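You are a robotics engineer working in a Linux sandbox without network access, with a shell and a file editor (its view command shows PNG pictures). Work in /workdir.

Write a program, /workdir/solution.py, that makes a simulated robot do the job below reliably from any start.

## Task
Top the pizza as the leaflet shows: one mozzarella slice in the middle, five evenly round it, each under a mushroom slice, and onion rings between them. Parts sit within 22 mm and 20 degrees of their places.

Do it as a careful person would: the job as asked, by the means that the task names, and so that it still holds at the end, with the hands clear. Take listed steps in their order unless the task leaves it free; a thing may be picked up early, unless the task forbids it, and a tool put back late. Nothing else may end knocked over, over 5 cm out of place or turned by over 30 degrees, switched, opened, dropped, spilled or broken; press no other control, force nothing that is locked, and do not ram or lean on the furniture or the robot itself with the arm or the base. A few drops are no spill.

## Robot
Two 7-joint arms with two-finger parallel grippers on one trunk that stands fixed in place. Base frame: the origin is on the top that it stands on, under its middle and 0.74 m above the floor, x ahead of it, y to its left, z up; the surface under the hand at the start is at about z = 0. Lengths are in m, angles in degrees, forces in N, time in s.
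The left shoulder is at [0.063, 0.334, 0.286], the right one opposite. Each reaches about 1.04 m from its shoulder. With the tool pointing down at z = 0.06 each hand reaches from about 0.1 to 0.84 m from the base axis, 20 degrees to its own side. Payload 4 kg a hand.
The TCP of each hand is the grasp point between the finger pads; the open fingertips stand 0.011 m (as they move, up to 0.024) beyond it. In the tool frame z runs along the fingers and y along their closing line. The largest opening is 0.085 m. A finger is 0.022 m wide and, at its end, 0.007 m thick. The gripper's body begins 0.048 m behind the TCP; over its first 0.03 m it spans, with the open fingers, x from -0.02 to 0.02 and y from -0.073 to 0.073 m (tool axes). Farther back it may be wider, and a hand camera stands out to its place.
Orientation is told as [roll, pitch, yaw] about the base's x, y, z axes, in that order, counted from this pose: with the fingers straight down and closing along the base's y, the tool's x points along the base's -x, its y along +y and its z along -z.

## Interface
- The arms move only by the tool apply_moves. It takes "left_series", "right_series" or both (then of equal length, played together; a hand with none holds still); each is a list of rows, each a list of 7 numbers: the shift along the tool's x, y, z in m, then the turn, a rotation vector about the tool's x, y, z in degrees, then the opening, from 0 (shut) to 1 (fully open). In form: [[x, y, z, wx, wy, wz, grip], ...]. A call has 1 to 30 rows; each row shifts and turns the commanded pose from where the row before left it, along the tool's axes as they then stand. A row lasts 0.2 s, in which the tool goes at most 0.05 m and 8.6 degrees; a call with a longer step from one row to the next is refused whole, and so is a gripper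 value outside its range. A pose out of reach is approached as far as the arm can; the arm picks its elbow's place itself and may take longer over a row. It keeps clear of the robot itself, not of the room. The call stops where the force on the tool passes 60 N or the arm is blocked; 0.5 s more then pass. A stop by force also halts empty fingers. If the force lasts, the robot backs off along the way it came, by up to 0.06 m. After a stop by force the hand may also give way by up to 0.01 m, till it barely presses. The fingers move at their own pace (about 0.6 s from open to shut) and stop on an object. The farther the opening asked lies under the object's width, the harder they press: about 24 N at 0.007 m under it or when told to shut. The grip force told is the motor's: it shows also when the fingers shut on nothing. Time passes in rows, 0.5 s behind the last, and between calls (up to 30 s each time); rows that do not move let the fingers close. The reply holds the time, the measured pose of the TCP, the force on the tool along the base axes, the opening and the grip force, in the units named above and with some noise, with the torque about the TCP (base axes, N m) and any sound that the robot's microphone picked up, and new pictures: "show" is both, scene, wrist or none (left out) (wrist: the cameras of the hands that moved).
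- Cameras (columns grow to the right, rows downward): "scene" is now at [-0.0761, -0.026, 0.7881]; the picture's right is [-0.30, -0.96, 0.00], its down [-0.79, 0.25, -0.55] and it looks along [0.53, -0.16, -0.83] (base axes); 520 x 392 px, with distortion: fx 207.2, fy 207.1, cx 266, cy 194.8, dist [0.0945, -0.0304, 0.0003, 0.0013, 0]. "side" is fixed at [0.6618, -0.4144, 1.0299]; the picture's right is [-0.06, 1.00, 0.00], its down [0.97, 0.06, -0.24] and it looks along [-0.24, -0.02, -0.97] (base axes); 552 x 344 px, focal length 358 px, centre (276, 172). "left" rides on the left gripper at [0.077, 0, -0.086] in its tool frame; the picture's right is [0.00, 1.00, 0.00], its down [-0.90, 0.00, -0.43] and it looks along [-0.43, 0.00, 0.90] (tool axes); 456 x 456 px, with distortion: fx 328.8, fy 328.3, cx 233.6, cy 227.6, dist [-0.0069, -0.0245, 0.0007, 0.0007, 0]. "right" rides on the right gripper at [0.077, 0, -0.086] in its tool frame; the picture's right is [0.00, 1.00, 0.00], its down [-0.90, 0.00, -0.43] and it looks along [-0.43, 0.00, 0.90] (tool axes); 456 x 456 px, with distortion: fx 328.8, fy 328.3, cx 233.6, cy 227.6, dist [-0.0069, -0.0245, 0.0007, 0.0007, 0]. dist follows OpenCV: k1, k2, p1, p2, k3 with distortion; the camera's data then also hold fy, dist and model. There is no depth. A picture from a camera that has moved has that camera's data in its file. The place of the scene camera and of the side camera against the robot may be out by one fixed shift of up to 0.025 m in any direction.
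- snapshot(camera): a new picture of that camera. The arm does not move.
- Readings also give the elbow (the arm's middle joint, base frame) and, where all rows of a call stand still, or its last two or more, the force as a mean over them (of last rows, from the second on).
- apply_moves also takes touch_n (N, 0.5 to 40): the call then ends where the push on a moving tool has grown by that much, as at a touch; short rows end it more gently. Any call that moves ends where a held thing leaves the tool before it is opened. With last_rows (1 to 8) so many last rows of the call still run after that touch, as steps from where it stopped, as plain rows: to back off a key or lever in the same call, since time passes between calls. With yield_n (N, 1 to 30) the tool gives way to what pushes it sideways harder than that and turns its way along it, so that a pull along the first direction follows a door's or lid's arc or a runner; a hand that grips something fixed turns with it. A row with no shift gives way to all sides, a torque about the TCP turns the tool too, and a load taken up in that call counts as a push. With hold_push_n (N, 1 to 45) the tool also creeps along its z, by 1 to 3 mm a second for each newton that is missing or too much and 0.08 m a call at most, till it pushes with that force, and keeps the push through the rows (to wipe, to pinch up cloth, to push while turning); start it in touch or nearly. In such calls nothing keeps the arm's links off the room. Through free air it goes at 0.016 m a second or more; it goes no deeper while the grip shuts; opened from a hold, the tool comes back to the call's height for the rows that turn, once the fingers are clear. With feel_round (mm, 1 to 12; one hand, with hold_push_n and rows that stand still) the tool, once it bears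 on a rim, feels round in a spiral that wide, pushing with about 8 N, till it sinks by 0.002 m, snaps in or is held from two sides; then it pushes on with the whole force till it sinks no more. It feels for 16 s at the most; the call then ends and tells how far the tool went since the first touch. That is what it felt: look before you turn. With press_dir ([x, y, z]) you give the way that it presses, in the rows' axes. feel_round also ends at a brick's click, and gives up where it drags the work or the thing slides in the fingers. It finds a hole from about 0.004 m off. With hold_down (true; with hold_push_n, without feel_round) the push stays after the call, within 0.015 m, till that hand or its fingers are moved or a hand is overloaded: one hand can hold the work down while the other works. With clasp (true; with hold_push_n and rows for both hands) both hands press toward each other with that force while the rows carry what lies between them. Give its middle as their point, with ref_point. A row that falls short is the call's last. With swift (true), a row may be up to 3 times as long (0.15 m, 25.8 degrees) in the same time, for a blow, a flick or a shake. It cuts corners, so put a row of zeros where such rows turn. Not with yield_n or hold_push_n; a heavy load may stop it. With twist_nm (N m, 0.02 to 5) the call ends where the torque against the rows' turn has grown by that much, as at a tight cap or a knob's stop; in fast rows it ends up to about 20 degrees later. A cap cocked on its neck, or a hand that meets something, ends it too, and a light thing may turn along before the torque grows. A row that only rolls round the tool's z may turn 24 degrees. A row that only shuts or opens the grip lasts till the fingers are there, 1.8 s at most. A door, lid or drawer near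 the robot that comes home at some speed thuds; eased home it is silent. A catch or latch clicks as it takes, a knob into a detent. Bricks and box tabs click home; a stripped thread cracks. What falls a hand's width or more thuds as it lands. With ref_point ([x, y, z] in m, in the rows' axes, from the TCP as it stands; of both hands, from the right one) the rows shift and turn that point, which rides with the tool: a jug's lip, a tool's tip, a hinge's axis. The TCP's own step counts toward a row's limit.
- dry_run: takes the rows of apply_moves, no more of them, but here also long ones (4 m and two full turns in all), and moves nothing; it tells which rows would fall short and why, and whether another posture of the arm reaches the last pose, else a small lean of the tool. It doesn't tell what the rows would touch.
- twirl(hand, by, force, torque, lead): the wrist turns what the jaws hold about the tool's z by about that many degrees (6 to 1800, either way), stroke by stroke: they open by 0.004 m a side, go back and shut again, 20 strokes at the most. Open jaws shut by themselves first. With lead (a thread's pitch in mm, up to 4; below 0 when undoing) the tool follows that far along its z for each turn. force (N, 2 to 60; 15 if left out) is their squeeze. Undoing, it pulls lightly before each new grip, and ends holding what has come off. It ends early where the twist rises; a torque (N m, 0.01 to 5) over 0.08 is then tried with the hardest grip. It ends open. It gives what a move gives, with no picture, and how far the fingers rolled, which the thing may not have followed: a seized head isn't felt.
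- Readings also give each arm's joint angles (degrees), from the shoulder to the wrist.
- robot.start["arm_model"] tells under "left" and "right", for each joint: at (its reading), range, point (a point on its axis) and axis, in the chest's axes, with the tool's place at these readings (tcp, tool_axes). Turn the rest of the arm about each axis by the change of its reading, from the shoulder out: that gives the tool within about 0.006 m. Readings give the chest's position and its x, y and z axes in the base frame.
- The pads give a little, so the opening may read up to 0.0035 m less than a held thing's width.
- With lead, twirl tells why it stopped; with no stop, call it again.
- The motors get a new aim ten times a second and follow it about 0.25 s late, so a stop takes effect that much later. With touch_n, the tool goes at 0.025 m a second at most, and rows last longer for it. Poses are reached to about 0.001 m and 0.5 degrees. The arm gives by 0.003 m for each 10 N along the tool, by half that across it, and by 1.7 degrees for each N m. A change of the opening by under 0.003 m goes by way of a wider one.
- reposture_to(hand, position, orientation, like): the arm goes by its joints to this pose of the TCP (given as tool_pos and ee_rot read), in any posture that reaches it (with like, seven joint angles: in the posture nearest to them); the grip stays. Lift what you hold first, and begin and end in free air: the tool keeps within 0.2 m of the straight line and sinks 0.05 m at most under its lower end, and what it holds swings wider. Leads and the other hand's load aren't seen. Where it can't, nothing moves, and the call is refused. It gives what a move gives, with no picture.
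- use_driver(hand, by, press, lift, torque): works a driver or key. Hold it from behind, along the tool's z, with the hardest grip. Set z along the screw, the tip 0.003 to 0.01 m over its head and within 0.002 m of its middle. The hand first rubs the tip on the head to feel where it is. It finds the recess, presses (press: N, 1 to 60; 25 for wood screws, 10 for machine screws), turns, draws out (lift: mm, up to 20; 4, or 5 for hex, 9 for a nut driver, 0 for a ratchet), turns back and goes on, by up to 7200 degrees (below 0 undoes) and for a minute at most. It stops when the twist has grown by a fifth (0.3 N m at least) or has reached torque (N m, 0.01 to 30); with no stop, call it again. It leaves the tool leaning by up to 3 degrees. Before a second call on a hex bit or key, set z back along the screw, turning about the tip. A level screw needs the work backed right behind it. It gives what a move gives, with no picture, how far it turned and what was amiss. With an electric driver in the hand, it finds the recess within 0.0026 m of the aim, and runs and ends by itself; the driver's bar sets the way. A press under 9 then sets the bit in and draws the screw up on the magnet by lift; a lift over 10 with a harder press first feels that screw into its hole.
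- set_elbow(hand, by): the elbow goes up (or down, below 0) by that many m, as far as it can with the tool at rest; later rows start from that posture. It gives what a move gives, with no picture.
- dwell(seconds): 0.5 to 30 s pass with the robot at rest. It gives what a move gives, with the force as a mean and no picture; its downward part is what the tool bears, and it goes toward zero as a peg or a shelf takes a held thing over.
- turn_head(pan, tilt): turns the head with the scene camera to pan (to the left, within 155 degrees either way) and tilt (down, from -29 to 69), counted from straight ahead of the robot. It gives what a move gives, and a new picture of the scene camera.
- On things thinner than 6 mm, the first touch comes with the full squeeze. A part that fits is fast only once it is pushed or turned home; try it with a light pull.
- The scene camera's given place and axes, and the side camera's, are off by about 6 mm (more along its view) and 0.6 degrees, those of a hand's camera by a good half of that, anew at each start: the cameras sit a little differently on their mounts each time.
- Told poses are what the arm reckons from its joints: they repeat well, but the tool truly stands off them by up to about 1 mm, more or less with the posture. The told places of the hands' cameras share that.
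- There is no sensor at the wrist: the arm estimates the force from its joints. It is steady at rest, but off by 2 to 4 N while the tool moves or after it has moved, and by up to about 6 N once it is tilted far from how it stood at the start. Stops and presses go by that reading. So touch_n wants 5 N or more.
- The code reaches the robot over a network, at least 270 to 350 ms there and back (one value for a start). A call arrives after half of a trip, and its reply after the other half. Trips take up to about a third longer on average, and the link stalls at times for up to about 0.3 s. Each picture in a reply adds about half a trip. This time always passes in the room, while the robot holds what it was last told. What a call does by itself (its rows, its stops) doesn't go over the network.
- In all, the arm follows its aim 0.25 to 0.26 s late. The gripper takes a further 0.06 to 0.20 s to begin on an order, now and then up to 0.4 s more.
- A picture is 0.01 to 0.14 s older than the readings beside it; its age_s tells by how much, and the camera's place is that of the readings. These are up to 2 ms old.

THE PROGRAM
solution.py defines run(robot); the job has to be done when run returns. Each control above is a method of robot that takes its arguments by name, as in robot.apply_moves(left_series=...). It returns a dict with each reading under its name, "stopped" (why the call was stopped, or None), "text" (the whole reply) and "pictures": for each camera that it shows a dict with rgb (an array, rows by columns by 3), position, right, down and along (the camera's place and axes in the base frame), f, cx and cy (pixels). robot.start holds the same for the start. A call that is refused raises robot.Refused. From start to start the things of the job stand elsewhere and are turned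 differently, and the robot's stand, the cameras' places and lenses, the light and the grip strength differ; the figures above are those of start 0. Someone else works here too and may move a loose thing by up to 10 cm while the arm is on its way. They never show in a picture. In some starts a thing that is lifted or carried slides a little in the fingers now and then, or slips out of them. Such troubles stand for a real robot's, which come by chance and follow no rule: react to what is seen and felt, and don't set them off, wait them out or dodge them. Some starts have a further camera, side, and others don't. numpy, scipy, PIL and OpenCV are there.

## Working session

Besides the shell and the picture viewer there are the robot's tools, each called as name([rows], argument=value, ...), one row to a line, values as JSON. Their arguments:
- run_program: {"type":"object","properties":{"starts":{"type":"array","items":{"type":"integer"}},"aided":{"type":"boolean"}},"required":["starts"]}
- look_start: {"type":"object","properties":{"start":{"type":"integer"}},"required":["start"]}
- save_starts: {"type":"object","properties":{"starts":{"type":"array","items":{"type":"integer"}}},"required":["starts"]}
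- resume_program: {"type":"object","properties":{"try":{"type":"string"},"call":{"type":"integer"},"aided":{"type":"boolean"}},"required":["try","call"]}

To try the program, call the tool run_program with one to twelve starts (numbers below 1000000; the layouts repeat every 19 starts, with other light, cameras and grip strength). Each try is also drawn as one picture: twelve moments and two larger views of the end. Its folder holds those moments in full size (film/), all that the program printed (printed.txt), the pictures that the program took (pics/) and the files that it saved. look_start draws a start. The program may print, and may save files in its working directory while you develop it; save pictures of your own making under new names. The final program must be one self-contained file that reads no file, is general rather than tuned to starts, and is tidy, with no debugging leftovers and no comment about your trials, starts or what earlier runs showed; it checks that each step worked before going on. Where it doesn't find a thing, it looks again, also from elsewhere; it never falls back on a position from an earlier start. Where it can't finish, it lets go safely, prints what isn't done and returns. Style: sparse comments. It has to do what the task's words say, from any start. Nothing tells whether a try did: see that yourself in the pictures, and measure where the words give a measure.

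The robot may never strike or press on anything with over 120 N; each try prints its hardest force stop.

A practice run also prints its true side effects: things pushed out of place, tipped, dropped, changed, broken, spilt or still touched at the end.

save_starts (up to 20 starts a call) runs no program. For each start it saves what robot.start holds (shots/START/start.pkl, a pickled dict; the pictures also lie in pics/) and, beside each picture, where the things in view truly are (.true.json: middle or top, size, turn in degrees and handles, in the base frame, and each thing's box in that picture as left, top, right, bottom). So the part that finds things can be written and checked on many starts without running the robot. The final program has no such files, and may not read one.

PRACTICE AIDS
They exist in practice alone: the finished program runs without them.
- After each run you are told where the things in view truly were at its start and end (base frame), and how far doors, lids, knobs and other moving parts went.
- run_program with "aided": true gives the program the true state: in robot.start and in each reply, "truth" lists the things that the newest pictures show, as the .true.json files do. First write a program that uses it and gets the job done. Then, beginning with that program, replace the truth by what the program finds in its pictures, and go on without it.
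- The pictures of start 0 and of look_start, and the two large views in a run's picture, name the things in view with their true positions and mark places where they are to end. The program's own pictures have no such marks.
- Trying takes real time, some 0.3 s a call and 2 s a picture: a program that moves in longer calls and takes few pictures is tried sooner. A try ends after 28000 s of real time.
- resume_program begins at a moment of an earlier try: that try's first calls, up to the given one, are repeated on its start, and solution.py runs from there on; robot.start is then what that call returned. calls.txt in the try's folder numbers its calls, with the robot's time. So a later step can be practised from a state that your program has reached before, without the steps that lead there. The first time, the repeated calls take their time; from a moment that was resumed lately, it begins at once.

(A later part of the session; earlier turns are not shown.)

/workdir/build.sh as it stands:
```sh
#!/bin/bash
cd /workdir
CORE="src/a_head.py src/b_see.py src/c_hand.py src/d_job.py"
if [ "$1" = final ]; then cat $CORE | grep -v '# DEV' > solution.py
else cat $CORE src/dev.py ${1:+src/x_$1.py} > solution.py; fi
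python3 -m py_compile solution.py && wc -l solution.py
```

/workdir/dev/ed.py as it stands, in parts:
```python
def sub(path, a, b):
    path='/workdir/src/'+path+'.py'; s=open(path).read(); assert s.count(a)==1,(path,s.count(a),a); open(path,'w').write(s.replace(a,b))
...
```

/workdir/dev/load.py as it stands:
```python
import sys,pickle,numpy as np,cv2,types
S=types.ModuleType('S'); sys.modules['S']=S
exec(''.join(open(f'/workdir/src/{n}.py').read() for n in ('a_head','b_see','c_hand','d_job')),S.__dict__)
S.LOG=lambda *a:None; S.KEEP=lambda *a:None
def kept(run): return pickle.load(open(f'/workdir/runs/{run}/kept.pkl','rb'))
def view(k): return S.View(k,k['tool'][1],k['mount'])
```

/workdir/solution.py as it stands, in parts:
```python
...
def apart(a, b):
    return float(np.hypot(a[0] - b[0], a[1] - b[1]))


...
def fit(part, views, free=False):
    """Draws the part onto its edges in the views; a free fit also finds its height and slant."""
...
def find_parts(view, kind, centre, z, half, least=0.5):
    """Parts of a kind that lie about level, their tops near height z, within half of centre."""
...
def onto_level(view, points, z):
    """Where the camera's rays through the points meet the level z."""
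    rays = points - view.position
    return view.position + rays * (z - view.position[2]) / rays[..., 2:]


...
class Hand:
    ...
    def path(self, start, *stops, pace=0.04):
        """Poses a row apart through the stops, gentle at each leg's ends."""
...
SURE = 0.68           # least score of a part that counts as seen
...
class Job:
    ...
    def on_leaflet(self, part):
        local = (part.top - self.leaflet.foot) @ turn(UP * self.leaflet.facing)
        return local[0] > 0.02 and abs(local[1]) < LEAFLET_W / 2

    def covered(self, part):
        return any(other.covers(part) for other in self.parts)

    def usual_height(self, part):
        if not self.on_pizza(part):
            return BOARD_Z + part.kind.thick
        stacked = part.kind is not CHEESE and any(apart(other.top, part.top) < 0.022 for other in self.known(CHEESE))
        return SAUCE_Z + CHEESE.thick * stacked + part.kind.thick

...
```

```bash
cd /workdir && sed -n 1,420p src/d_job.py
```

```text
# ---------------------------------------------------------------- the job

SURE = 0.68           # least score of a part that counts as seen
LOOK_FROM = 0.23      # TCP's distance from what it surveys
CLOSE_VIEW = 0.09     # half the side of what a close look covers


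class Stuck(Exception):
    pass


@dataclass(eq=False)
class Slot:
    step: int
    kind: Kind
    radius: float
    angle: float      # from the far side of the pizza, as the leaflet's reader sees it
    yaw: float
    support: float


SLOTS = ([Slot(1, CHEESE, 0, 0, -90, SAUCE_Z)]
         + [Slot(2, CHEESE, STACK_R, 72 * i, -90, SAUCE_Z) for i in range(5)]
         + [Slot(3, MUSHROOM, STACK_R, 72 * i, 72 * i - 90, SAUCE_Z + CHEESE.thick) for i in range(5)]
         + [Slot(4, ONION, RING_R, 72 * i + 36, 72 * i + 126, SAUCE_Z) for i in range(5)])
NEEDED = Counter(slot.kind for slot in SLOTS)


@dataclass(eq=False)
class Plan:
    cost: float
    hand: Hand
    part: Part
    slot: Slot
    angle: float      # of the grip, in the part's own axes
    spin: float       # of a ring in its slot
    pick: Pose
    place: Pose


def in_tool(part, pose):
    return part.moved(pose.axes.T, -pose.axes.T @ pose.position)


def in_base(part, pose):
    return part.moved(pose.axes, pose.position)


class Job:
    def __init__(self, robot):
        self.robot = robot
        self.hands = [Hand(robot, "left"), Hand(robot, "right")]
        self.hand = None
        self.pizza = self.leaflet = None
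        self.phase = 0.0
        self.scene_error = np.zeros(3)
        self.boards = {}
        self.parts = []
        self.plan = self.held = None
        self.sides = []       # from where the hands' cameras have looked
        self.vacated = []
        self.misgrips = []
        self.tries = Counter()

    # ------------------------------------------------------------ the room

    def room(self, hand, pose, other=None):
        """The arm's least distance from the leaflet, the wall behind it, the head's mast and the other arm."""
        balls = hand.balls(pose, (0, -18, 18))
        centres, radii = balls[:, :3], balls[:, 3]
        local = (centres - self.leaflet.foot) @ turn(UP * self.leaflet.facing)
        cos, sin, _ = unit(LEAFLET_SLOPE)
        outside = np.c_[local[:, 2] * cos - local[:, 0] * sin, np.abs(local[:, 1]) - LEAFLET_W / 2]
        leaflet = np.maximum(np.linalg.norm(np.maximum(outside, 0), axis=1), local[:, 2] - LEAFLET_H * sin)
        wall = 0.22 - local[:, 0]
        mast = np.hypot(centres[:, 0] + 0.07 * centres[:, 2], centres[:, 1]) - 0.035
        gap = (np.minimum(np.minimum(leaflet, wall), mast) - radii).min()
        if other is not None:
            gap = min(gap, (np.linalg.norm(centres[:, None] - other[:, :3], axis=2) - radii[:, None] - other[:, 3]).min())
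        return float(gap)

    def room_along(self, hand, poses):
        idle = self.hands[hand is self.hands[0]]
        other = idle.balls(idle.rest)
        return min(self.room(hand, pose, other) for pose in poses[::-2])

    def choose_rest(self, hand):
        """A place to wait, far from the work and reached without touching anything."""
        work = np.array([self.pizza, *self.boards.values()])
        choices = []
        for azimuth in range(-100, 101, 5):
            for radius, z in ((0.30, 0.26), (0.38, 0.26), (0.45, 0.42)):
                pose = hand.eased(hand.upright(at_height(hand.shoulder + radius * unit(azimuth), z), 0.0))
                choices.append((min(spread(work, pose.position).min(), 0.42) + z / 10 - abs(azimuth) / 4000, pose))
        choices = [pose for _, pose in sorted(choices, key=lambda c: -c[0])]
        for margin in (0.035, 0.015):
            for pose in choices:
                if min(self.room(hand, hand.eased(hand.upright(pose.position, t))) for t in range(-180, 180, 45)) < margin:
                    continue
                way = hand.path(hand.pose, hand.eased(hand.upright(pose.position, hand.pose.twist)), pace=0.08)
                if min(self.room(hand, p) for p in way) > min(margin, self.room(hand, hand.pose) - 0.005):
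                    return pose
        raise Stuck("no room for the %s arm" % hand.side)

    def park(self, hand):
        for _ in range(2):
            above = hand.eased(hand.pose.raised(max(0.0, 0.2 - hand.pose.position[2])))
            arrived = hand.go(above, hand.eased(hand.upright(hand.rest.position, hand.pose.twist)), hand.rest, pace=0.048)
            hand.lift_elbow()
            if arrived:
                return

    def use(self, hand):
        if self.hand is not None and self.hand is not hand:
            self.park(self.hand)
        self.hand = hand

    def route(self, hand, start, goal):
        """The lowest clear way of an empty hand to the goal: its least room and its stops."""
        best = None
        for z, detour in ((0.09, False), (0.18, False), (0.18, True), (0.26, True)):
            ends = [hand.eased(pose.raised(max(0.0, z - pose.position[2]))) for pose in (start, goal)]
            stops = [ends[0]] * int(start.position[2] < z)
            if detour:
                middle = (ends[0].position + ends[1].position) / 2 - 0.08 * unit(self.leaflet.facing)
                stops.append(hand.eased(hand.upright(at_height(middle, z), goal.twist)))
            stops += [ends[1]] * int(goal.position[2] < z) + [goal]
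            gap = self.room_along(hand, hand.path(start, *stops, pace=0.06))
            if best is None or gap > best[0] + 0.003:
                best = gap, stops
            if gap > min(0.02, self.room_along(hand, [start]) - 0.003, self.room_along(hand, [goal]) - 0.003):
                break
        return best

    def travel(self, hand, goal, opening):
        """Takes an empty hand to the goal, with a picture there, and tells whether it arrived."""
        self.use(hand)
        gap, stops = self.route(hand, hand.pose, goal)
        return (gap > 0 and hand.can_follow(hand.path(hand.pose, *stops))
                and hand.go(*stops, pace=0.048, opening=opening, look=True))

    # ------------------------------------------------------------ what lies where

    def on_pizza(self, part):
        return apart(part.top, self.pizza) < PAN_R

    def on_leaflet(self, part):
        local = (part.top - self.leaflet.foot) @ turn(UP * self.leaflet.facing)
        return local[0] > 0.02 and abs(local[1]) < LEAFLET_W / 2

    def covered(self, part):
        return any(other.covers(part) for other in self.parts)

    def usual_height(self, part):
        if not self.on_pizza(part):
            return BOARD_Z + part.kind.thick
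        stacked = part.kind is not CHEESE and any(apart(other.top, part.top) < 0.022 for other in self.known(CHEESE))
        return SAUCE_Z + CHEESE.thick * stacked + part.kind.thick

    def known(self, kind):
        return [part for part in self.parts if part.kind is kind]

    def target(self, slot, spin=0.0):
        top = self.pizza + slot.radius * unit(self.phase + slot.angle)
        return Part(slot.kind, at_height(top, slot.support + slot.kind.thick), turn(UP * (self.phase + slot.yaw + spin)))

    def filling(self, slot):
        """The part that sits in a slot; one that merely fell there has to lie closer than one that was set."""
        goal, leeway = self.target(slot), 8 + 4 * min(self.tries[slot], 2)
        for part in self.known(slot.kind):
            if (apart(part.top, goal.top) < leeway / 1000 and abs(part.top[2] - goal.top[2]) < 0.005 and part.tilt < leeway
                    and (slot.kind is not MUSHROOM or abs(wrap(part.yaw - goal.yaw)) < leeway)):
                return part
        return None

    def empty_slots(self):
        return [slot for slot in SLOTS if self.pizza is None or self.filling(slot) is None]

    def loose(self):
        placed = [self.filling(slot) for slot in SLOTS]
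        return [part for part in self.parts if part not in placed]

    # ------------------------------------------------------------ looking

    def scene_views(self):
        yield View(self.robot.start["pictures"]["scene"])
        for pan in (0, -40, 40, -80, 80):
            yield View(self.robot.turn_head(pan=pan, tilt=58)["pictures"]["scene"])

    def find_workplace(self):
        for view in self.scene_views():
            pizza, share = find_pizza(view, [0.3, 0], 0.7, 0.004)
            if share > 0.45:
                leaflet, likeness = find_leaflet(view, pizza)
                if likeness > 0.05:
                    self.pizza, self.leaflet, self.phase = pizza, leaflet, leaflet.facing
                    self.find_boards(view)
                    return
        raise Stuck("the pizza and its leaflet were not found")

    def find_boards(self, view):
        """Rough places of the slices of cheese and of the green board."""
        step = 0.003
        points = grid(self.pizza, 0.018, 0.55, step)
        before_wall = (points - self.leaflet.foot) @ unit(self.leaflet.facing) < 0.15
        score = correlate(slopes(view, view.light, points, 0.08), CHEESE.edges, step) * before_wall
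        spots = np.array([points[cell] for cell in peaks(score, max(0.15, 0.7 * score.max()), 0.04 / step, 8)])
        if len(spots):
            near = np.linalg.norm(spots[:, None] - spots, axis=2) < 0.21
            self.boards[CHEESE] = spots[near[near.sum(1).argmax()]].mean(0)
        red, inside = view.sample(view.red, points)
        green = cv2.morphologyEx(((red < -0.04) & inside).astype(np.uint8), cv2.MORPH_OPEN, np.ones((3, 3)))
        count, labels, stats, _ = cv2.connectedComponentsWithStats(green)
        if count > 1:
            self.boards[MUSHROOM] = self.boards[ONION] = points[labels == 1 + stats[1:, cv2.CC_STAT_AREA].argmax()].mean(0)

    def lookouts(self, spot, distance, hands, avoid):
        """Poses whose camera has the spot in the middle of its free view, the handiest first."""
        found = []
        for hand in hands:
            now = hand.pose.twist if hand is self.hand else 0.0
            for twist in {float(np.clip(now, -130, 130)), *range(-120, 121, 40)}:
                pose, lean = hand.in_reach(hand.upright(spot + UP * distance, twist), spot)
                if pose is None or apart(pose.position, hand.shoulder) < 0.2:
                    continue
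                gap = self.room_along(hand, [pose])
                alike = sum(max(0, 1 - abs(wrap(bearing(pose.axes[:, 0]) - side)) / 110) for side in avoid)
                if gap > 0.005:
                    found.append((lean / 8 + max(0, hand.span(pose) - 0.62) * 30 + abs(twist - now) / 150 + 6 * alike
                                  + 2.5 * (hand is not self.hand) + max(0, 0.035 - gap) * 100, hand, pose))
        return [choice[1:] for choice in sorted(found, key=lambda choice: choice[0])]

    def look_at(self, spot, distance, hands=None, unlike=0):
        """A view of the spot from above, from another side than so many of the last views."""
        for hand, pose in self.lookouts(at_height(spot, 0.02), distance, hands or self.hands, self.sides[::-1][:unlike])[:4]:
            if self.travel(hand, pose, max(hand.opening, 0.07)):
                self.sides.append(bearing(pose.axes[:, 0]))
                return hand.view()
        return None

    def note(self, view, centre, half, kinds=KINDS):
        """Brings the list of parts up to date with a view and returns those that it fails to show."""
        missed = []
        for kind in kinds:
            steady = [part for part in self.known(kind) if part.measured and still_there(part, [view])]
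            seen = []
            for part in find_parts(view, kind, centre, 0.023, half):
                part = fit(replace(part, top=onto_level(view, part.top, self.usual_height(part))), [view])
                if (part.score > (0.8 if self.covered(part) else SURE) and not self.on_leaflet(part)
                        and all(apart(part.top, old.top) > 0.02 for old in steady)):
                    seen.append(part)
            for part in self.known(kind):
                if any(apart(part.top, new.top) <= 0.02 for new in seen):
                    self.parts.remove(part)
                elif (np.abs(part.top - centre)[:2].max() < half and view.shows(part)
                      and not self.covered(part) and not still_there(part, [view])):
                    missed.append(part)
                    LOG("   MISSED", kind.name, (part.top * 1000).round())  # DEV
            self.parts += seen
            LOG("  ", kind.name, [(*(p.top * 1000).round().astype(int).tolist(), round(p.yaw), round(p.score, 2)) for p in seen])  # DEV
        return missed

    def survey(self, spot, hands=None, unlike=0):
        view = self.look_at(spot, LOOK_FROM + 0.02, hands, unlike)
        if view is None:
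            return
        if not self.hand.calibrated:
            if len(self.marks(spot)) < 3:
                self.note(view, spot, 0.17)
            self.calibrate(self.hand, view, self.marks(spot))
        self.note(view, spot, 0.17)

    def marks(self, spot):
        """Parts near a spot whose height is known."""
        loose = self.loose()
        return [part for part in self.parts if apart(part.top, spot) < 0.16 and part.tilt < 1 and not self.covered(part)
                and (part not in loose if self.on_pizza(part) else abs(part.lowest - BOARD_Z) < 0.001)]

    def calibrate(self, hand, first, parts):
        """Looks at the parts from two more sides, to learn how the hand's camera sits."""
        if len(parts) > 1:
            middle = min((part.top for part in parts), key=lambda top: sum(apart(top, part.top) for part in parts))
            views = [first, self.look_at(middle, 0.11, [hand], 1), self.look_at(middle, 0.15, [hand], 2)]
            if None not in views:
                hand.calibrate(views, parts)

    def settled(self, part, views):
        """A part that lies about level at the height of a known surface is taken to lie on it."""
        most_tilt, most_off = (18, 0.006) if part.kind is CHEESE else (6, 0.003)
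        for z in (part.kind.thick, self.usual_height(part)):
            if part.tilt < most_tilt and abs(part.top[2] - z) < most_off:
                level = fit(replace(part, top=at_height(part.top, z), axes=turn(UP * part.yaw)), views)
                if level.score > part.score - 0.04:
                    return level
        return part

    def inspect(self, spot, kind, again=False):
        """Looks at a spot closely from two sides and notes the parts of a kind there, however they lie."""
        hands = [hand for hand in self.hands if hand.calibrated]
        views = [self.look_at(spot, 0.19 if again else 0.17, hands, unlike) for unlike in (2 * again, 1)]
        if None in views or np.linalg.norm(views[0].position - views[1].position) < 0.05:
            self.survey(spot)
            return
        strays = find_strays(views, kind, spot, CLOSE_VIEW)
        LOG("INSPECT", kind.name, (spot * 1000).round(), [(*(p.top * 1000).round().astype(int).tolist(), round(p.tilt), round(p.score, 2)) for p in strays if p.score > 0.45])  # DEV
        old, loose = self.known(kind), self.loose()
        for part in strays:
            same = [other for other in old if np.linalg.norm(other.top - part.top) < 0.009]
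            if part.score > SURE and not self.on_leaflet(part) and (part.score > 0.8 or all(p in loose for p in same)):
                self.parts = [other for other in self.parts if other not in same] + [self.settled(part, views)]
        for part in old:
            if (part in self.parts and np.abs(part.top - spot)[:2].max() < CLOSE_VIEW and all(view.shows(part) for view in views)
                    and not self.covered(part) and not still_there(part, views)):
                LOG("   GONE", (part.top * 1000).round())  # DEV
                self.parts.remove(part)
        self.note(views[1], spot, CLOSE_VIEW, [other for other in KINDS if other is not kind])

    def hunt(self, kind, spot, lost=0):
        """Looks closely at and round a spot till no part of the kind is unaccounted for."""
        count = min(len(self.known(kind)) + lost, NEEDED[kind])
        shifts = [np.zeros(3)] * 2 + [0.1 * unit(self.phase + angle) for angle in (90, -90, 180, 0)]
        for number, shift in enumerate(shifts):
            self.inspect(spot + shift, kind, again=number == 1)
            if len(self.known(kind)) >= count:
                return

    def search(self, kind, number):
        """One more look for parts of a kind: on their board, round the pizza, then closely all over."""
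        wide = [self.boards[kind]] * 2 if kind in self.boards else []
        wide += [self.pizza + r * unit(self.phase + a) for r in (0.22, 0.4) for a in (90, -90, 135, -135, 180, 60, -60)]
        close = [self.pizza + right * unit(self.phase - 90) + far * unit(self.phase)
                 for right in (0, -0.15, 0.15, -0.3, 0.3) for far in (0, -0.15, 0.12)]
        if number < len(wide):
            self.survey(wide[number], unlike=int(number == 1))
        elif number < len(wide + close):
            self.inspect((wide + close)[number], kind)
        else:
            raise Stuck("no further %s was found within reach" % kind.name)

    def view_pizza(self):
        """Looks at the pizza from above and follows it if it has been moved."""
        spot = self.pizza
        for attempt in range(7):
            view = self.look_at(spot, LOOK_FROM + 0.03 * min(attempt, 3), unlike=int(attempt > 3))
            centre, share = (spot, 0) if view is None else find_pizza(view, spot, 0.16)
            LOG("pizza", (centre * 1000).round(1), "share %.2f" % share)  # DEV
            if share > 0.5 and apart(centre, spot) < 0.03:
                self.follow_pizza(centre, view)
                return view
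            if share > 0.2:
                spot = centre
            else:
                scene = View(self.robot.snapshot(camera="scene")["pictures"]["scene"])
                centre, share = find_pizza(scene, self.pizza, 0.35, 0.004)
                spot = centre + self.scene_error if share > 0.3 else spot
        raise Stuck("the pizza was lost from sight")

    def check_pizza(self):
        """Checks what lies on the pizza, with a close look at whatever is not as it should be."""
        missed = self.note(self.view_pizza(), self.pizza, PAN_R)
        for part in filter(self.on_pizza, missed + [part for part in self.loose() if not part.measured]):
            if part in missed and part in self.parts:
                self.hunt(part.kind, part.top)
            elif part in self.parts:
                self.inspect(part.top, part.kind)

    def follow_pizza(self, centre, view):
        """Moves the pattern with the pizza, and turns it as the parts on it show."""
        riders = list(filter(self.on_pizza, self.parts))

        def carried(part, angle):
            return part.moved(turn(UP * angle), centre - turn(UP * angle) @ self.pizza)

        angle, marks = 0.0, [part for part in riders if apart(part.top, self.pizza) > 0.05]
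        if marks and apart(centre, self.pizza) > 0.008:
            angles = np.arange(-35.0, 36)
            scores = np.array([np.mean([agreement(carried(part, a), view) for part in marks]) for a in angles])
            if scores.max() > max(0.35, scores[angles == 0].max() + 0.15):
                angle = angles[scores.argmax()]
            LOG("PIZZA MOVED", ((centre - self.pizza) * 1000).round(), angle, "%.2f %.2f" % (scores.max(), scores[35]))  # DEV
        self.parts = [carried(part, angle) if part in riders else part for part in self.parts]
        self.pizza, self.phase = centre, self.phase + angle

    def pizza_unmoved(self, view):
        offset, clear = sauce_edge(view, self.pizza, 0.02)
        near = clear & (np.abs(offset) < 0.008)
        LOG("   sauce edge", int(near.sum()), "of", int(clear.sum()))  # DEV
        return near.sum() >= max(14, 0.7 * clear.sum())

    def refind_pizza(self, hand):
        """Looks for the pizza from higher up, with the part in the hand, and tells whether it was found."""
        for _ in range(2):
            above = hand.eased(hand.pose.raised(0.08))
            if self.room_along(hand, [above]) < 0.003 or not hand.go(above, pace=0.03, look=True):
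                return False
            view = hand.view()
            centre, share = find_pizza(view, self.pizza, 0.16)
            LOG("refind", (centre * 1000).round(1), "share %.2f" % share)  # DEV
            if share > 0.3:
                self.follow_pizza(centre, view)
                return True
        return False

    # ------------------------------------------------------------ planning

    def finger_room(self, pose, part, width):
        """Free distance beside fingers that hold the part."""
        tips = fingertips(pose.position, pose.axes, width)
        out = spread(tips, self.pizza)
        gaps = [(out - PAN_R)[(out > CRUST_R) & (tips[:, 2] < RIM_Z)], (CRUST_R - out)[(out < CRUST_R) & (tips[:, 2] < CRUST_Z)]]
        gaps += [spread(tips[tips[:, 2] < other.top[2]], other.top) - other.kind.radius for other in self.parts if other is not part]
        return float(np.concatenate(gaps).min(initial=0.03))

    def blocked(self, pose, part, width):
        """How deep the fingertips would reach into what lies under and round the part."""
        tips = np.vstack([fingertips(pose.position, pose.axes, width + spare) for spare in (0, 0.008)])
        ground = np.maximum(np.interp(spread(tips, self.pizza), *PAN_PROFILE.T), part.lowest)
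        for other in self.parts:
            if other is not part:
                ground = np.maximum(ground, other.top[2] * (spread(tips, other.top) < other.kind.radius))
```

```bash
cd /workdir && sed -n 420,720p src/d_job.py; cat src/dev.py
```

```text
                ground = np.maximum(ground, other.top[2] * (spread(tips, other.top) < other.kind.radius))
        return max(0.0, (ground + 0.001 - tips[:, 2]).max())

    def grasp(self, hand, part, angle, near=0.0):
        """The pose that grips the part across the given angle of its own, and what speaks against it."""
        kind, normal, width = part.kind, part.axes[:, 2], part.kind.width(angle)
        axes = part.axes @ turn(UP * angle) @ TOOL_DOWN
        tip = part.top - normal * (kind.thick - kind.tip_gap)
        pose, lean = hand.in_reach(hand.wound(tip + normal * tip_length(width), axes, near), tip)
        if pose is None:
            return None, np.inf
        askew = abs(np.degrees(np.arcsin(pose.axes[:, 1] @ normal)))
        dip = -((fingertips(pose.position, pose.axes, width) - tip) @ normal).min()
        pose = pose.raised(max(0.0, dip - 0.0005), normal)
        blocked = self.blocked(pose, part, width)
        cost = lean / 3 + askew ** 2 / 2 + 2500 * blocked if lean < 22 and askew < 7 else np.inf
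        return pose.raised(min(blocked, 0.0035), normal), cost

    def setdown(self, hand, held, goal, near=0.0):
        """The pose that leaves a held part (given in the tool's axes) just over its goal."""
        axes = goal.axes @ held.axes.T
        pose, lean = hand.in_reach(hand.wound(goal.top - axes @ held.top, axes, near), goal.top)
        if pose is None:
            return None, lean
        tips = fingertips(pose.position, pose.axes, 2 * goal.kind.radius + 0.006)
        return pose.raised(goal.lowest + 0.0007 - min(in_base(held, pose).lowest, tips[:, 2].min() - 0.001)), lean

    def strain(self, hand, pose, part, angle):
        """What speaks against holding the part in this pose."""
        body = HAND_BALLS[HAND_BALLS[:, 2] < 0]
        over_table = (pose.position[2] + body[:, :3] @ pose.axes[2] - body[:, 3]).min() - BOARD_Z
        gap, beside = min(self.room_along(hand, [pose]), over_table), self.finger_room(pose, part, part.kind.width(angle))
        if gap < 0.004:
            return np.inf
        return (max(0, 0.035 - gap) * 150 + max(0, 0.012 - beside) * 300 + max(0, 0.004 - beside) * 3000
                + (abs(pose.twist) / 150) ** 2 + (max(0, abs(pose.twist) - 145) / 12) ** 2
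                + max(0, hand.span(pose) - 0.62) * 30)

    def picks(self, hand, part):
        """Ways to grip a part, the best first: (cost, angle, pose)."""
        found = []
        for angle in range(0, 360, 15):
            pose, cost = self.grasp(hand, part, angle)
            if cost == np.inf:
                continue
            closing = pose.axes[:, 1]
            toward_board = abs(closing @ unit(self.leaflet.facing + 90)) * (part.lowest < 0.005)
            failed = sum((way @ closing) ** 8 for top, way in self.misgrips if apart(top, part.top) < 0.02)
            cost += self.strain(hand, pose, part, angle) + 25 * abs(closing[2]) + 5 * toward_board + 8 * failed
            if part.kind is MUSHROOM:
                cost += 5 * (angle % 180 != 90) + 2 * (angle % 45 != 0)
            if cost < np.inf:
                found.append((cost, angle, pose))
        return sorted(found, key=lambda choice: choice[0])

    def plans(self, hand, part, slots):
        picks = self.picks(hand, part)
        if part.kind is ONION:
            ways = [(*pick, spin - pick[1]) for pick in picks[:4] for spin in (0, 15, -15, 180, 195, 165)]
        else:
            ways = [(*pick, 0) for pick in picks]
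        for slot in slots:
            for cost, angle, pick, spin in ways:
                place, lean = self.setdown(hand, in_tool(part, pick), self.target(slot, spin))
                if lean < 30:
                    total = (cost + self.strain(hand, place, part, angle) + lean / 5 + (lean / 12) ** 2
                             + abs(place.twist - pick.twist) / 100 + 2.5 * (hand is not self.hand))
                    if total < np.inf:
                        yield Plan(total, hand, part, slot, angle, spin, pick, place)

    def choose(self, parts, slots):
        """The best plan that the arm can follow; pairs that leave nothing awkward for later go first."""
        plans = [plan for hand in self.hands for part in parts for plan in self.plans(hand, part, slots)]
        table = np.full((len(parts), len(slots)), 100.0)
        for plan in plans:
            cell = parts.index(plan.part), slots.index(plan.slot)
            table[cell] = min(table[cell], plan.cost, 99)
        pairs = set(zip(*linear_sum_assignment(table)))
        plans.sort(key=lambda plan: plan.cost + 3 * ((parts.index(plan.part), slots.index(plan.slot)) not in pairs))
        refused = []
        for plan in plans:
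            hand = plan.hand
            if len(refused) > 14 or any(old.hand is hand and old.part is plan.part and old.slot is plan.slot
                                        and abs(old.pick.twist - plan.pick.twist) < 25 for old in refused):
                continue
            stops = self.carry_stops(hand, plan.pick, plan.place, in_tool(plan.part, plan.pick))
            carry = hand.path(plan.pick, *stops, plan.place)
            gap, stops = self.route(hand, hand.pose, plan.pick)
            if min(gap, self.room_along(hand, carry)) > 0.003:
                self.use(hand)
                if hand.can_follow(hand.path(hand.pose, *stops) + carry):
                    return plan
            refused.append(plan)
        return None

    def next_plan(self, slots):
        """Parts that lie astray go first; those of another step go back to a board."""
        kind, loose = slots[0].kind, self.loose()
        free = [part for part in self.parts if not self.covered(part)]
        spares = [top for top in self.vacated if all(apart(top, part.top) > 0.06 for part in self.parts)]
        for part in filter(self.on_pizza, free):
            if part.kind is not kind and (part in loose and part.measured or any(map(part.covers, loose))):
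                plan = self.choose([part], [Slot(0, part.kind, apart(top, self.pizza), bearing(top - self.pizza) - self.phase,
                                                 part.yaw - self.phase, BOARD_Z) for top in spares])
                if plan is not None:
                    return plan
        parts = [part for part in loose if part.kind is kind and part in free]
        strays = [part for part in parts if self.on_pizza(part) or part.tilt > 3 or abs(part.lowest - BOARD_Z) > 0.003]
        return self.choose(strays, slots) or self.choose(parts, slots)

    def carry_stops(self, hand, start, end, held):
        """Carries low, just over the things that lie about."""
        clear = max([BOARD_Z + CHEESE.thick] + [part.highest for part in self.parts]) + 0.013
        return [hand.eased(pose.raised(max(0.012, clear - in_base(held, pose).lowest))) for pose in (start, end)]

    # ------------------------------------------------------------ handling

    def aim(self, plan, opening):
        """Hovers over the part and corrects the plan by the camera; tells whether the part is there."""
        hand = plan.hand
        for attempt in range(4):
            part = plan.part
            hover = plan.pick.raised(part.kind.thick + 0.009, part.axes[:, 2])
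            if not (hand.go(hover, pace=0.02, look=True) if attempt else self.travel(hand, hover, opening)):
                self.misgrips.append((part.top, hover.axes[:, 1]))
                return False
            seen = sight(hand.view(), part, 0.02)
            LOG("   hover", ((seen.top - part.top) * 1000).round(1), "%.1f" % wrap(seen.yaw - part.yaw), "score %.2f" % seen.score)  # DEV
            if seen.score < 0.7:
                return part.measured and seen.score > 0.35 and apart(seen.top, part.top) < 0.004
            plan.part = seen if part.kind is MUSHROOM else replace(seen, axes=part.axes)
            self.parts[self.parts.index(part)] = plan.part
            plan.pick = self.grasp(hand, plan.part, plan.angle, plan.pick.twist)[0]
            if plan.pick is None or apart(seen.top, part.top) < 0.004:
                return plan.pick is not None
        return False

    def pick(self, plan):
        hand, kind, width = plan.hand, plan.part.kind, plan.part.kind.width(plan.angle)
        opening = width + float(np.clip(self.finger_room(plan.pick, plan.part, width), 0.007, kind.spare))
        if not self.aim(plan, opening):
            print("The %s was not found as expected; looking again." % kind.name)
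            return False
        part, normal = plan.part, plan.part.axes[:, 2]
        short = hand.lower(plan.pick.raised(kind.thick + 0.004, normal), plan.pick)
        if short < 0.004:
            if short:
                hand.go(hand.pose.raised(0.001, normal))
            if kind is MUSHROOM:  # fingers that shut straight after opening touch most gently
                hand.set_fingers(opening + 0.007)
            hand.set_fingers(width - kind.pinch)
            LOG("   grip", hand.width, hand.squeeze)  # DEV
            if hand.holds(kind):
                self.parts.remove(part)
                if not self.on_pizza(part) and abs(part.lowest - BOARD_Z) < 0.001:
                    self.vacated.append(part.top)
                self.plan, self.held = plan, in_tool(part, hand.pose)
                self.held.top[1] = 0.0
                return True
            hand.set_fingers(opening)
        print("The %s could not be gripped; looking again." % kind.name)
        self.misgrips.append((part.top, plan.pick.axes[:, 1]))
        hand.go(plan.pick.raised(kind.thick + 0.009, normal), pace=0.01)
        return False

    def check_grip(self, hand, view):
        """Follows a part that has slid in the fingers."""
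        expected = in_base(self.held, hand.pose)
        seen = sight(view, expected, 0.02)
        LOG("   in hand", (hand.pose.axes.T @ (seen.top - expected.top) * 1000).round(1), "%.1f" % wrap(seen.yaw - expected.yaw), "score %.2f" % seen.score)  # DEV
        if seen.score > 0.7:
            self.held = in_tool(seen if seen.kind is MUSHROOM else replace(seen, axes=expected.axes), hand.pose)

    def carry(self, plan):
        """Takes the held part over its slot and returns the pose that sets it down, or None."""
        hand, pose, checked = plan.hand, plan.place, plan.slot not in SLOTS
        stops = self.carry_stops(hand, hand.pose, pose, self.held)
        for _ in range(4):
            if not hand.go(*stops, pace=0.03, look=True) or not hand.holds(self.held.kind):
                return None
            view = hand.view()
            self.check_grip(hand, view)
            if not checked and not self.pizza_unmoved(view):
                checked = self.refind_pizza(hand)
                if not checked:
                    return None
            pose = self.setdown(hand, self.held, self.target(plan.slot, plan.spin), pose.twist)[0]
            if pose is None or self.room_along(hand, [pose]) < 0.003:
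                return None
            stops = self.carry_stops(hand, pose, pose, self.held)[1:]
            if np.linalg.norm(stops[0].position - hand.pose.position) < 0.012:
                return pose
        return None

    def release(self, hand, pose):
        """Sets the held part down and tells whether it was still in the fingers."""
        kind = self.held.kind
        if hand.holds(kind):
            hand.lower(pose.raised(0.010), pose)
        LOG("   set", hand.width, hand.squeeze)  # DEV
        landed, part = hand.holds(kind), in_base(self.held, hand.pose)
        hand.set_fingers(kind.width(self.plan.angle) + 0.008)
        self.held = None
        if landed:
            self.parts.append(Part(kind, at_height(part.top, self.usual_height(part)), turn(UP * part.yaw)))
        return landed

    def put_back(self):
        hand, origin = self.plan.hand, self.plan.pick
        if hand.holds(self.held.kind):
            hand.go(*self.carry_stops(hand, hand.pose, origin, self.held), pace=0.03)
        there = apart(hand.pose.position, origin.position) < 0.02
        return self.release(hand, origin if there else hand.pose.raised(BOARD_Z - in_base(self.held, hand.pose).lowest))

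    def place(self, plan):
        hand, kind = plan.hand, plan.part.kind
        pose = self.carry(plan)
        if pose is None and hand.holds(kind):
            print("The %s could not be taken to its place; putting it back." % kind.name)
            self.misgrips.append((plan.part.top, plan.pick.axes[:, 1]))
        if self.put_back() if pose is None else self.release(hand, pose):
            self.tries[plan.slot] += pose is not None
            return
        print("The %s slipped out of the fingers; looking for it." % kind.name)
        back = plan.pick.position - hand.pose.position
        self.hunt(kind, hand.pose.position + back * min(1.0, 0.05 / (np.linalg.norm(back) + 1e-6)), lost=1)

    # ------------------------------------------------------------ the whole

    def prepare(self):
        self.find_workplace()
        for hand in self.hands:
            hand.rest = self.choose_rest(hand)
        for hand in self.hands:
            hand.lift_elbow()
            self.park(hand)
        if CHEESE in self.boards:
            self.survey(self.boards[CHEESE])
        rough = self.pizza
        self.check_pizza()
        if apart(rough, self.pizza) < 0.04:
            self.scene_error = self.pizza - rough
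            self.leaflet.foot = self.leaflet.foot + self.scene_error
            self.boards = {kind: spot + self.scene_error for kind, spot in self.boards.items()}

    def work(self):
        self.prepare()
        step = looks = picks = failures = 0
        while self.empty_slots():
            if picks >= 3 * len(SLOTS) or failures >= 12:
                raise Stuck("too many tries")
            empty = self.empty_slots()
            slots, kind = [slot for slot in empty if slot.step == empty[0].step], empty[0].kind
            unseen = slots[0].step > step and len(self.known(kind)) < NEEDED[kind]
            step = max(step, slots[0].step)
            plan = None if unseen else self.next_plan(slots)
            if plan is None:
                self.search(kind, looks)
                looks += 1
            elif not plan.hand.calibrated and plan.hand.calibrations < 4:
                spots = sorted([self.boards.get(kind, plan.part.top), self.pizza], key=lambda s: -min(len(self.marks(s)), 3))
                self.survey(spots[plan.hand.calibrations % 2], [plan.hand])
                plan.hand.calibrations += 1
            else:
                LOG("PLAN", plan.hand.side, plan.part.kind.name, (plan.part.top * 1000).round(), "tilt %.0f" % plan.part.tilt, "angle", plan.angle, "slot", plan.slot.step, plan.slot.angle, "twist %.0f %.0f" % (plan.pick.twist, plan.place.twist), "lean %.1f %.1f" % (np.linalg.norm(lean_and_yaw(plan.pick.axes)[0]), np.linalg.norm(lean_and_yaw(plan.place.axes)[0])), "cost %.1f" % plan.cost)  # DEV
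                picks += 1
                if self.pick(plan):
                    looks = failures = 0
                    self.place(plan)
                    self.check_pizza()
                else:
                    failures += 1
                    self.hunt(plan.part.kind, plan.part.top)
                plan.hand.lift_elbow()

    def finish(self):
        if self.held is not None:
            self.put_back()
        if self.hand is not None:
            self.park(self.hand)
        missing = Counter(slot.kind.name for slot in self.empty_slots())
        for name, count in missing.items():
            print("Not done: %d x %s not in place." % (count, name))
        if not missing:
            print("The pizza is topped.")


def run(robot):
    job = Job(robot)
    try:
        job.work()
    except (Stuck, robot.Refused) as reason:
        print("Stopping:", reason)
    finally:
        FINISH(job)  # DEV
        job.finish()


_LOG = open("log.txt", "w")
_KEPT = []


def LOG(*a):
    print(*a, file=_LOG, flush=True)


def KEEP(hand, picture):
    _KEPT.append(dict(picture, tool=(hand.pose.position, hand.pose.axes), mount=hand.mount.copy(), side=hand.side, width=hand.width, truth=hand.reply.get("truth")))
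    LOG("PIC", len(_KEPT) - 1)


def FINISH(job):
    import pickle
    pickle.dump(_KEPT, open("kept.pkl", "wb"))


_print = print


def print(*a, **k):
    if "file" in k or "look" not in str(a[0]):
        _print(*a, **k)
    if "file" not in k:
        _print(*a, file=_LOG, flush=True)
```

```bash
cd /workdir && cat dev/brief.sh; cat dev/check.py; dev/brief.sh 030_start24 | cut -c1-260 | head -120
```

```text
#!/bin/bash
grep "^PLAN\|^DROP\|INSPECT\|GONE\|MISSED\|FAILED\|hover\|grip\|^The \|PIZZA\|refind\|^Stop\|^PIC" /workdir/runs/$1/log.txt | grep -v "slipped" | sed 's/ mozzarella slice/ mozz/;s/ mushroom slice/ mush/;s/ onion ring/ onio/;s/  */ /g' | awk '/^PIC/{p=$2;next}{print p": "$0}' | cut -c1-200
"""check.py RUN... : end state from the last truth of an aided run"""
import sys,os,glob; sys.path.insert(0,'/workdir/dev')
from load import *
def judge(T):
    P=[t for t in T if 'pizza' in t['name']][0]; c=np.array(P['centre']); ph=P['yaw']+90; out=[]; ok=True
    for kind in S.KINDS:
        e=[];y=[];tl=[]; slots=[s for s in S.SLOTS if s.kind is kind]; used=set()
        for t in T:
            if t['name']!=kind.name: continue
            s=min(slots,key=lambda s:S.apart(c+s.radius*S.unit(ph+s.angle),t['centre'])); used.add(s)
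            e.append(S.apart(c+s.radius*S.unit(ph+s.angle),t['centre'])*1000); y.append(abs(S.wrap(t['yaw']-ph-s.yaw))); tl.append(max(t.get('tilt',0),0))
            if abs(t['centre'][2]-s.support-kind.thick/2)>.004: ok=False; out.append('Z!')
        if not e: out.append(kind.name[:4]+' none'); ok=False; continue
        ok&=max(e)<22 and len(used)>=(4 if kind is S.ONION else len(slots)) and max(tl)<20 and (kind is not S.MUSHROOM or max(y)<20)
        out.append('%s %d: %.0fmm%s tilt %.0f'%(kind.name[:4],len(used),max(e),'' if kind is S.ONION else ' yaw %.0f'%max(y),max(tl)))
    return ('OK  ' if ok else 'BAD ')+' | '.join(out)
if __name__=='__main__':
    for a in sys.argv[1:]:
        for r in sorted(glob.glob('/workdir/runs/'+a+'*')):
            try: k=kept(os.path.basename(r))[-1]
            except Exception as e: print(r,e); continue
            print(os.path.basename(r),judge(k['truth'] if isinstance(k['truth'],list) else k['truth']['things']))
6: PLAN right mozz [272. -58. 22.] tilt 0 angle 240 slot 1 0 twist 4 -2 lean 0.0 0.0 cost 0.1
7:  hover [-1.3 0.4 -0. ] 3.5 score 0.94
7:  grip 0.0532 10.8
9: PLAN right mozz [269. 67. 22.] tilt 0 angle 210 slot 2 144 twist 31 -33 lean 0.0 0.0 cost 0.7
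10:  hover [-1.8 0.8 -0.1] 1.8 score 0.94
10:  grip 0.0532 9.9
12: PLAN right mozz [208. 1. 22.] tilt 0 angle 285 slot 2 0 twist -30 39 lean 0.0 0.0 cost 0.8
13:  hover [-1.8 0.4 -0. ] -0.5 score 0.94
13:  grip 0.0536 10.2
15: PLAN right mozz [ 211. -124. 22.] tilt 0 angle 315 slot 2 72 twist -54 63 lean 0.0 0.0 cost 1.5
16:  hover [-1. -0.5 -0.1] -1.9 score 0.94
16:  grip 0.0528 8.5
18: PLAN right mozz [333. 7. 22.] tilt 0 angle 165 slot 2 288 twist 63 -70 lean 0.0 0.0 cost 1.7
19:  hover [-1.2 0.5 -0.1] 3.1 score 0.95
19:  grip 0.0536 9.9
21: PLAN right mozz [147. -64. 22.] tilt 0 angle 150 slot 2 216 twist 54 -81 lean 0.0 0.0 cost 1.8
22:  hover [-2. -1.2 -0.1] 1.4 score 0.95
22:  grip 0.0532 8.8
25: PLAN right mush [ 625. -434. 21.] tilt 0 angle 90 slot 3 144 twist -17 -9 lean 0.0 0.0 cost 0.1
26:  hover [0.1 0.5 0. ] -0.3 score 0.94
26:  grip 0.042 7.9
28: PLAN right mush [ 574. -485. 21.] tilt 0 angle 270 slot 3 288 twist -32 -37 lean 0.0 0.0 cost 0.2
29:  hover [-0. 0.1 0. ] 0.1 score 0.94
29:  grip 0.042 8.2
31: PLAN right mush [ 526. -437. 21.] tilt 0 angle 90 slot 3 216 twist 77 75 lean 0.0 0.0 cost 0.5
32:  hover [-1.3 -0.4 0. ] -0.4 score 0.93
32:  grip 0.042 7.6
34: PLAN right mush [ 575. -387. 21.] tilt 0 angle 90 slot 3 72 twist -88 -90 lean 0.0 0.0 cost 0.7
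35:  hover [2.1 0.3 0. ] -0.4 score 0.93
35:  grip 0.042 7.7
38: PLAN right mush [ 518. -286. 29.] tilt 0 angle 270 slot 3 0 twist -73 24 lean 0.0 0.0 cost 15.2
39:  hover [-3.5 1.2 0. ] -3.7 score 0.46
39: The mush was not found as expected; looking again.
41: INSPECT mush [ 518. -286. 29.] [(430, -304, 28, 3, 0.9), (509, -266, 29, 4, 0.84), (430, -291, 23, 15, 0.57), (501, -262, 25, 11, 0.52), (556, -279, 14, 14, 0.45)]
41:  GONE [ 518. -286. 29.]
43: INSPECT mush [ 518. -286. 29.] [(509, -266, 29, 3, 0.88), (431, -304, 29, 2, 0.86), (431, -291, 25, 14, 0.6), (499, -262, 22, 12, 0.53), (504, -278, 24, 30, 0.46)]
45: INSPECT mush [ 449. -214. 29.] [(409, -163, 29, 1, 0.92), (368, -241, 29, 2, 0.92), (430, -304, 29, 3, 0.92), (508, -266, 29, 3, 0.9), (414, -175, 27, 30, 0.59), (431, -290, 27, 30, 0.56), (498, -
47: INSPECT mush [ 588. -357. 29.] [(510, -265, 28, 5, 0.85), (520, -278, 20, 66, 0.68), (505, -275, 17, 23, 0.62), (628, -334, 20, 15, 0.52), (556, -281, 11, 13, 0.49), (675, -382, 22, 25, 0.47), (67
49: INSPECT mush [ 446. -355. 29.] [(430, -305, 29, 2, 0.92), (509, -267, 29, 2, 0.91), (431, -293, 24, 13, 0.56), (501, -280, 25, 45, 0.51)]
51: INSPECT mush [ 590. -216. 29.] [(510, -265, 29, 9, 0.78), (513, -252, 22, 56, 0.55), (676, -283, 23, 9, 0.53), (507, -278, 11, 17, 0.5)]
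52: PLAN right mush [ 621. -533. 21.] tilt 0 angle 270 slot 3 0 twist 38 24 lean 0.0 0.0 cost 0.2
53:  hover [0.2 0.7 0. ] 0.3 score 0.93
53:  grip 0.042 8.2
55: PLAN right onio [ 628. -336. 22.] tilt 0 angle 150 slot 4 36 twist -28 -36 lean 0.0 0.0 cost 2.1
56:  hover [-0.6 1.4 -0. ] -0.0 score 0.95
56:  grip 0.0388 11.9
58: PLAN right onio [ 676. -384. 22.] tilt 0 angle 150 slot 4 180 twist -25 -53 lean 0.0 0.0 cost 2.4
59:  hover [ 0.2 1.3 -0. ] -0.0 score 0.95
59:  grip 0.0384 11.9
61: PLAN right onio [ 679. -286. 22.] tilt 0 angle 90 slot 4 324 twist -93 -96 lean 0.0 0.0 cost 3.2
62:  hover [-0.6 1. -0. ] 0.0 score 0.95
62:  grip 0.04 14.0
64: PLAN right onio [ 723. -433. 22.] tilt 0 angle 195 slot 4 252 twist 25 24 lean 0.0 0.0 cost 3.5
65:  hover [0.6 1.7 0. ] -4.4 score 0.94
65:  grip 0.0404 14.2
67: PLAN right onio [ 726. -334. 22.] tilt 0 angle 210 slot 4 108 twist 30 35 lean 0.0 0.0 cost 4.0
68:  hover [-0.1 2.1 -0. ] -0.1 score 0.93
68:  grip 0.0388 11.3
70: The pizza is topped.
```

```bash
cd /workdir && cp -r src dev/src_v5 && cat dev/ed.py | head -30 && cat dev/load.py && grep -n "mushroom slice \[" runs/030_start24/log.txt | cut -c1-220 | tail -14; grep -n "mushroom slice \[" runs/030_start28/log.txt | cut -c1-220 | tail -14
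```

```text
def sub(path, a, b):
    path='/workdir/src/'+path+'.py'; s=open(path).read(); assert s.count(a)==1,(path,s.count(a),a); open(path,'w').write(s.replace(a,b))
def between(path, a, b, new):
    path='/workdir/src/'+path+'.py'; s=open(path).read(); i=s.index(a); j=s.index(b,i); open(path,'w').write(s[:i]+new+s[j:])
import sys,pickle,numpy as np,cv2,types
S=types.ModuleType('S'); sys.modules['S']=S
exec(''.join(open(f'/workdir/src/{n}.py').read() for n in ('a_head','b_see','c_hand','d_job')),S.__dict__)
S.LOG=lambda *a:None; S.KEEP=lambda *a:None
def kept(run): return pickle.load(open(f'/workdir/runs/{run}/kept.pkl','rb'))
def view(k): return S.View(k,k['tool'][1],k['mount'])
289:INSPECT mushroom slice [ 518. -286.   29.] [(430, -304, 28, 3, 0.9), (509, -266, 29, 4, 0.84), (430, -291, 23, 15, 0.57), (501, -262, 25, 11, 0.52), (556, -279, 14, 14, 0.45)]
299:INSPECT mushroom slice [ 518. -286.   29.] [(509, -266, 29, 3, 0.88), (431, -304, 29, 2, 0.86), (431, -291, 25, 14, 0.6), (499, -262, 22, 12, 0.53), (504, -278, 24, 30, 0.46)]
308:INSPECT mushroom slice [ 449. -214.   29.] [(409, -163, 29, 1, 0.92), (368, -241, 29, 2, 0.92), (430, -304, 29, 3, 0.92), (508, -266, 29, 3, 0.9), (414, -175, 27, 30, 0.59), (431, -290, 27, 30, 0.56), (498, -260, 26,
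317:INSPECT mushroom slice [ 588. -357.   29.] [(510, -265, 28, 5, 0.85), (520, -278, 20, 66, 0.68), (505, -275, 17, 23, 0.62), (628, -334, 20, 15, 0.52), (556, -281, 11, 13, 0.49), (675, -382, 22, 25, 0.47), (678, -286,
326:INSPECT mushroom slice [ 446. -355.   29.] [(430, -305, 29, 2, 0.92), (509, -267, 29, 2, 0.91), (431, -293, 24, 13, 0.56), (501, -280, 25, 45, 0.51)]
335:INSPECT mushroom slice [ 590. -216.   29.] [(510, -265, 29, 9, 0.78), (513, -252, 22, 56, 0.55), (676, -283, 23, 9, 0.53), (507, -278, 11, 17, 0.5)]
342:   mushroom slice [(621, -533, 21, -71, 0.84)]
345:PLAN right mushroom slice [ 621. -533.   21.] tilt 0 angle 270 slot 3 0 twist 38 24 lean 0.0 0.0 cost 0.2
363:   mushroom slice [(497, -179, 29, -46, 0.9)]
384:   mushroom slice [(497, -179, 29, -46, 0.92)]
405:   mushroom slice [(497, -179, 29, -46, 0.93)]
426:   mushroom slice [(497, -180, 29, -46, 0.92)]
448:   mushroom slice [(497, -179, 29, -46, 0.91)]
469:   mushroom slice [(497, -179, 29, -46, 0.89)]
243:   mushroom slice [(434, -230, 29, -44, 0.86), (307, -297, 29, 98, 0.84), (449, -317, 29, -116, 0.82)]
246:PLAN right mushroom slice [ 506. -458.   21.] tilt 0 angle 90 slot 3 72 twist -79 -85 lean 0.0 0.0 cost 0.7
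264:   mushroom slice [(348, -217, 29, 27, 0.88), (308, -297, 29, 98, 0.88), (434, -231, 29, -45, 0.89), (449, -317, 29, -117, 0.89)]
267:PLAN right mushroom slice [ 455. -510.   21.] tilt 0 angle 90 slot 3 216 twist 88 86 lean 0.0 0.0 cost 0.7
285:   mushroom slice [(434, -230, 29, -45, 0.87), (347, -217, 29, 27, 0.87), (308, -297, 29, 100, 0.84), (449, -316, 29, -115, 0.83)]
291:   mushroom slice []
312:   mushroom slice [(434, -230, 29, -44, 0.9), (347, -217, 29, 27, 0.88), (307, -297, 29, 99, 0.88), (449, -317, 29, -116, 0.88), (371, -358, 29, 173, 0.86)]
333:   mushroom slice [(434, -230, 29, -44, 0.88), (347, -217, 29, 27, 0.89), (307, -297, 29, 99, 0.86), (449, -317, 29, -116, 0.84)]
354:   mushroom slice [(435, -230, 29, -44, 0.87), (348, -217, 29, 27, 0.88), (308, -297, 29, 99, 0.86), (449, -317, 29, -116, 0.84)]
375:   mushroom slice [(348, -217, 29, 27, 0.88), (435, -230, 29, -45, 0.9), (308, -297, 29, 98, 0.88), (449, -317, 29, -116, 0.88), (372, -358, 29, 174, 0.85)]
381:   mushroom slice [(372, -360, 29, 172, 0.84), (380, -379, 29, -168, 0.72), (450, -319, 29, -117, 0.83)]
402:   MISSED mushroom slice [ 379. -380.   29.]
403:   mushroom slice [(347, -217, 29, 27, 0.88), (434, -231, 29, -44, 0.89), (307, -297, 29, 99, 0.88), (449, -317, 29, -116, 0.89), (371, -358, 29, 172, 0.89)]
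411:INSPECT mushroom slice [ 379. -380.   29.] [(371, -358, 29, 8, 0.87), (448, -317, 29, 9, 0.82), (307, -297, 29, 4, 0.77), (293, -294, 3, 48, 0.63), (438, -311, 26, 22, 0.62), (319, -294, 25, 25, 0.6), (372, -348, 24,
```

```bash
cd /workdir && python3 - <<'E'
import sys; sys.path.insert(0,'dev')
from ed import *
sub('d_job','''            seen = []
            for part in find_parts(view, kind, centre, 0.023, half):
                part = fit(replace(part, top=onto_level(view, part.top, self.usual_height(part))), [view])
                if (part.score > (0.8 if self.covered(part) else SURE) and not self.on_leaflet(part)
                        and all(apart(part.top, old.top) > 0.02 for old in steady)):
                    seen.append(part)
''','''            found = [fit(replace(part, top=onto_level(view, part.top, self.usual_height(part))), [view])
                     for part in find_parts(view, kind, centre, 0.023, half)]
            seen = []
            for part in sorted(found, key=lambda part: -part.score):
                doubtful = self.covered(part) or any(apart(part.top, better.top) < 1.5 * kind.radius for better in seen)
                if (part.score > (0.8 if doubtful else SURE) and not self.on_leaflet(part)
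                        and all(apart(part.top, old.top) > 0.02 for old in steady)):
                    seen.append(part)
''')
sub('d_job','''            if part.score > SURE and not self.on_leaflet(part) and (part.score > 0.8 or all(p in loose for p in same)):
''','''            doubtful = part.tilt > 50 or any(other not in loose for other in same)
            if part.score > (0.8 if doubtful else SURE) and not self.on_leaflet(part):
''')
E
./build.sh && sed -n '/def note/,/def survey/p' solution.py
```

```text
1427 solution.py
    def note(self, view, centre, half, kinds=KINDS):
        """Brings the list of parts up to date with a view and returns those that it fails to show."""
        missed = []
        for kind in kinds:
            steady = [part for part in self.known(kind) if part.measured and still_there(part, [view])]
            found = [fit(replace(part, top=onto_level(view, part.top, self.usual_height(part))), [view])
                     for part in find_parts(view, kind, centre, 0.023, half)]
            seen = []
            for part in sorted(found, key=lambda part: -part.score):
                doubtful = self.covered(part) or any(apart(part.top, better.top) < 1.5 * kind.radius for better in seen)
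                if (part.score > (0.8 if doubtful else SURE) and not self.on_leaflet(part)
                        and all(apart(part.top, old.top) > 0.02 for old in steady)):
                    seen.append(part)
            for part in self.known(kind):
                if any(apart(part.top, new.top) <= 0.02 for new in seen):
                    self.parts.remove(part)
                elif (np.abs(part.top - centre)[:2].max() < half and view.shows(part)
                      and not self.covered(part) and not still_there(part, [view])):
                    missed.append(part)
                    LOG("   MISSED", kind.name, (part.top * 1000).round())  # DEV
            self.parts += seen
            LOG("  ", kind.name, [(*(p.top * 1000).round().astype(int).tolist(), round(p.yaw), round(p.score, 2)) for p in seen])  # DEV
        return missed

    def survey(self, spot, hands=None, unlike=0):
```

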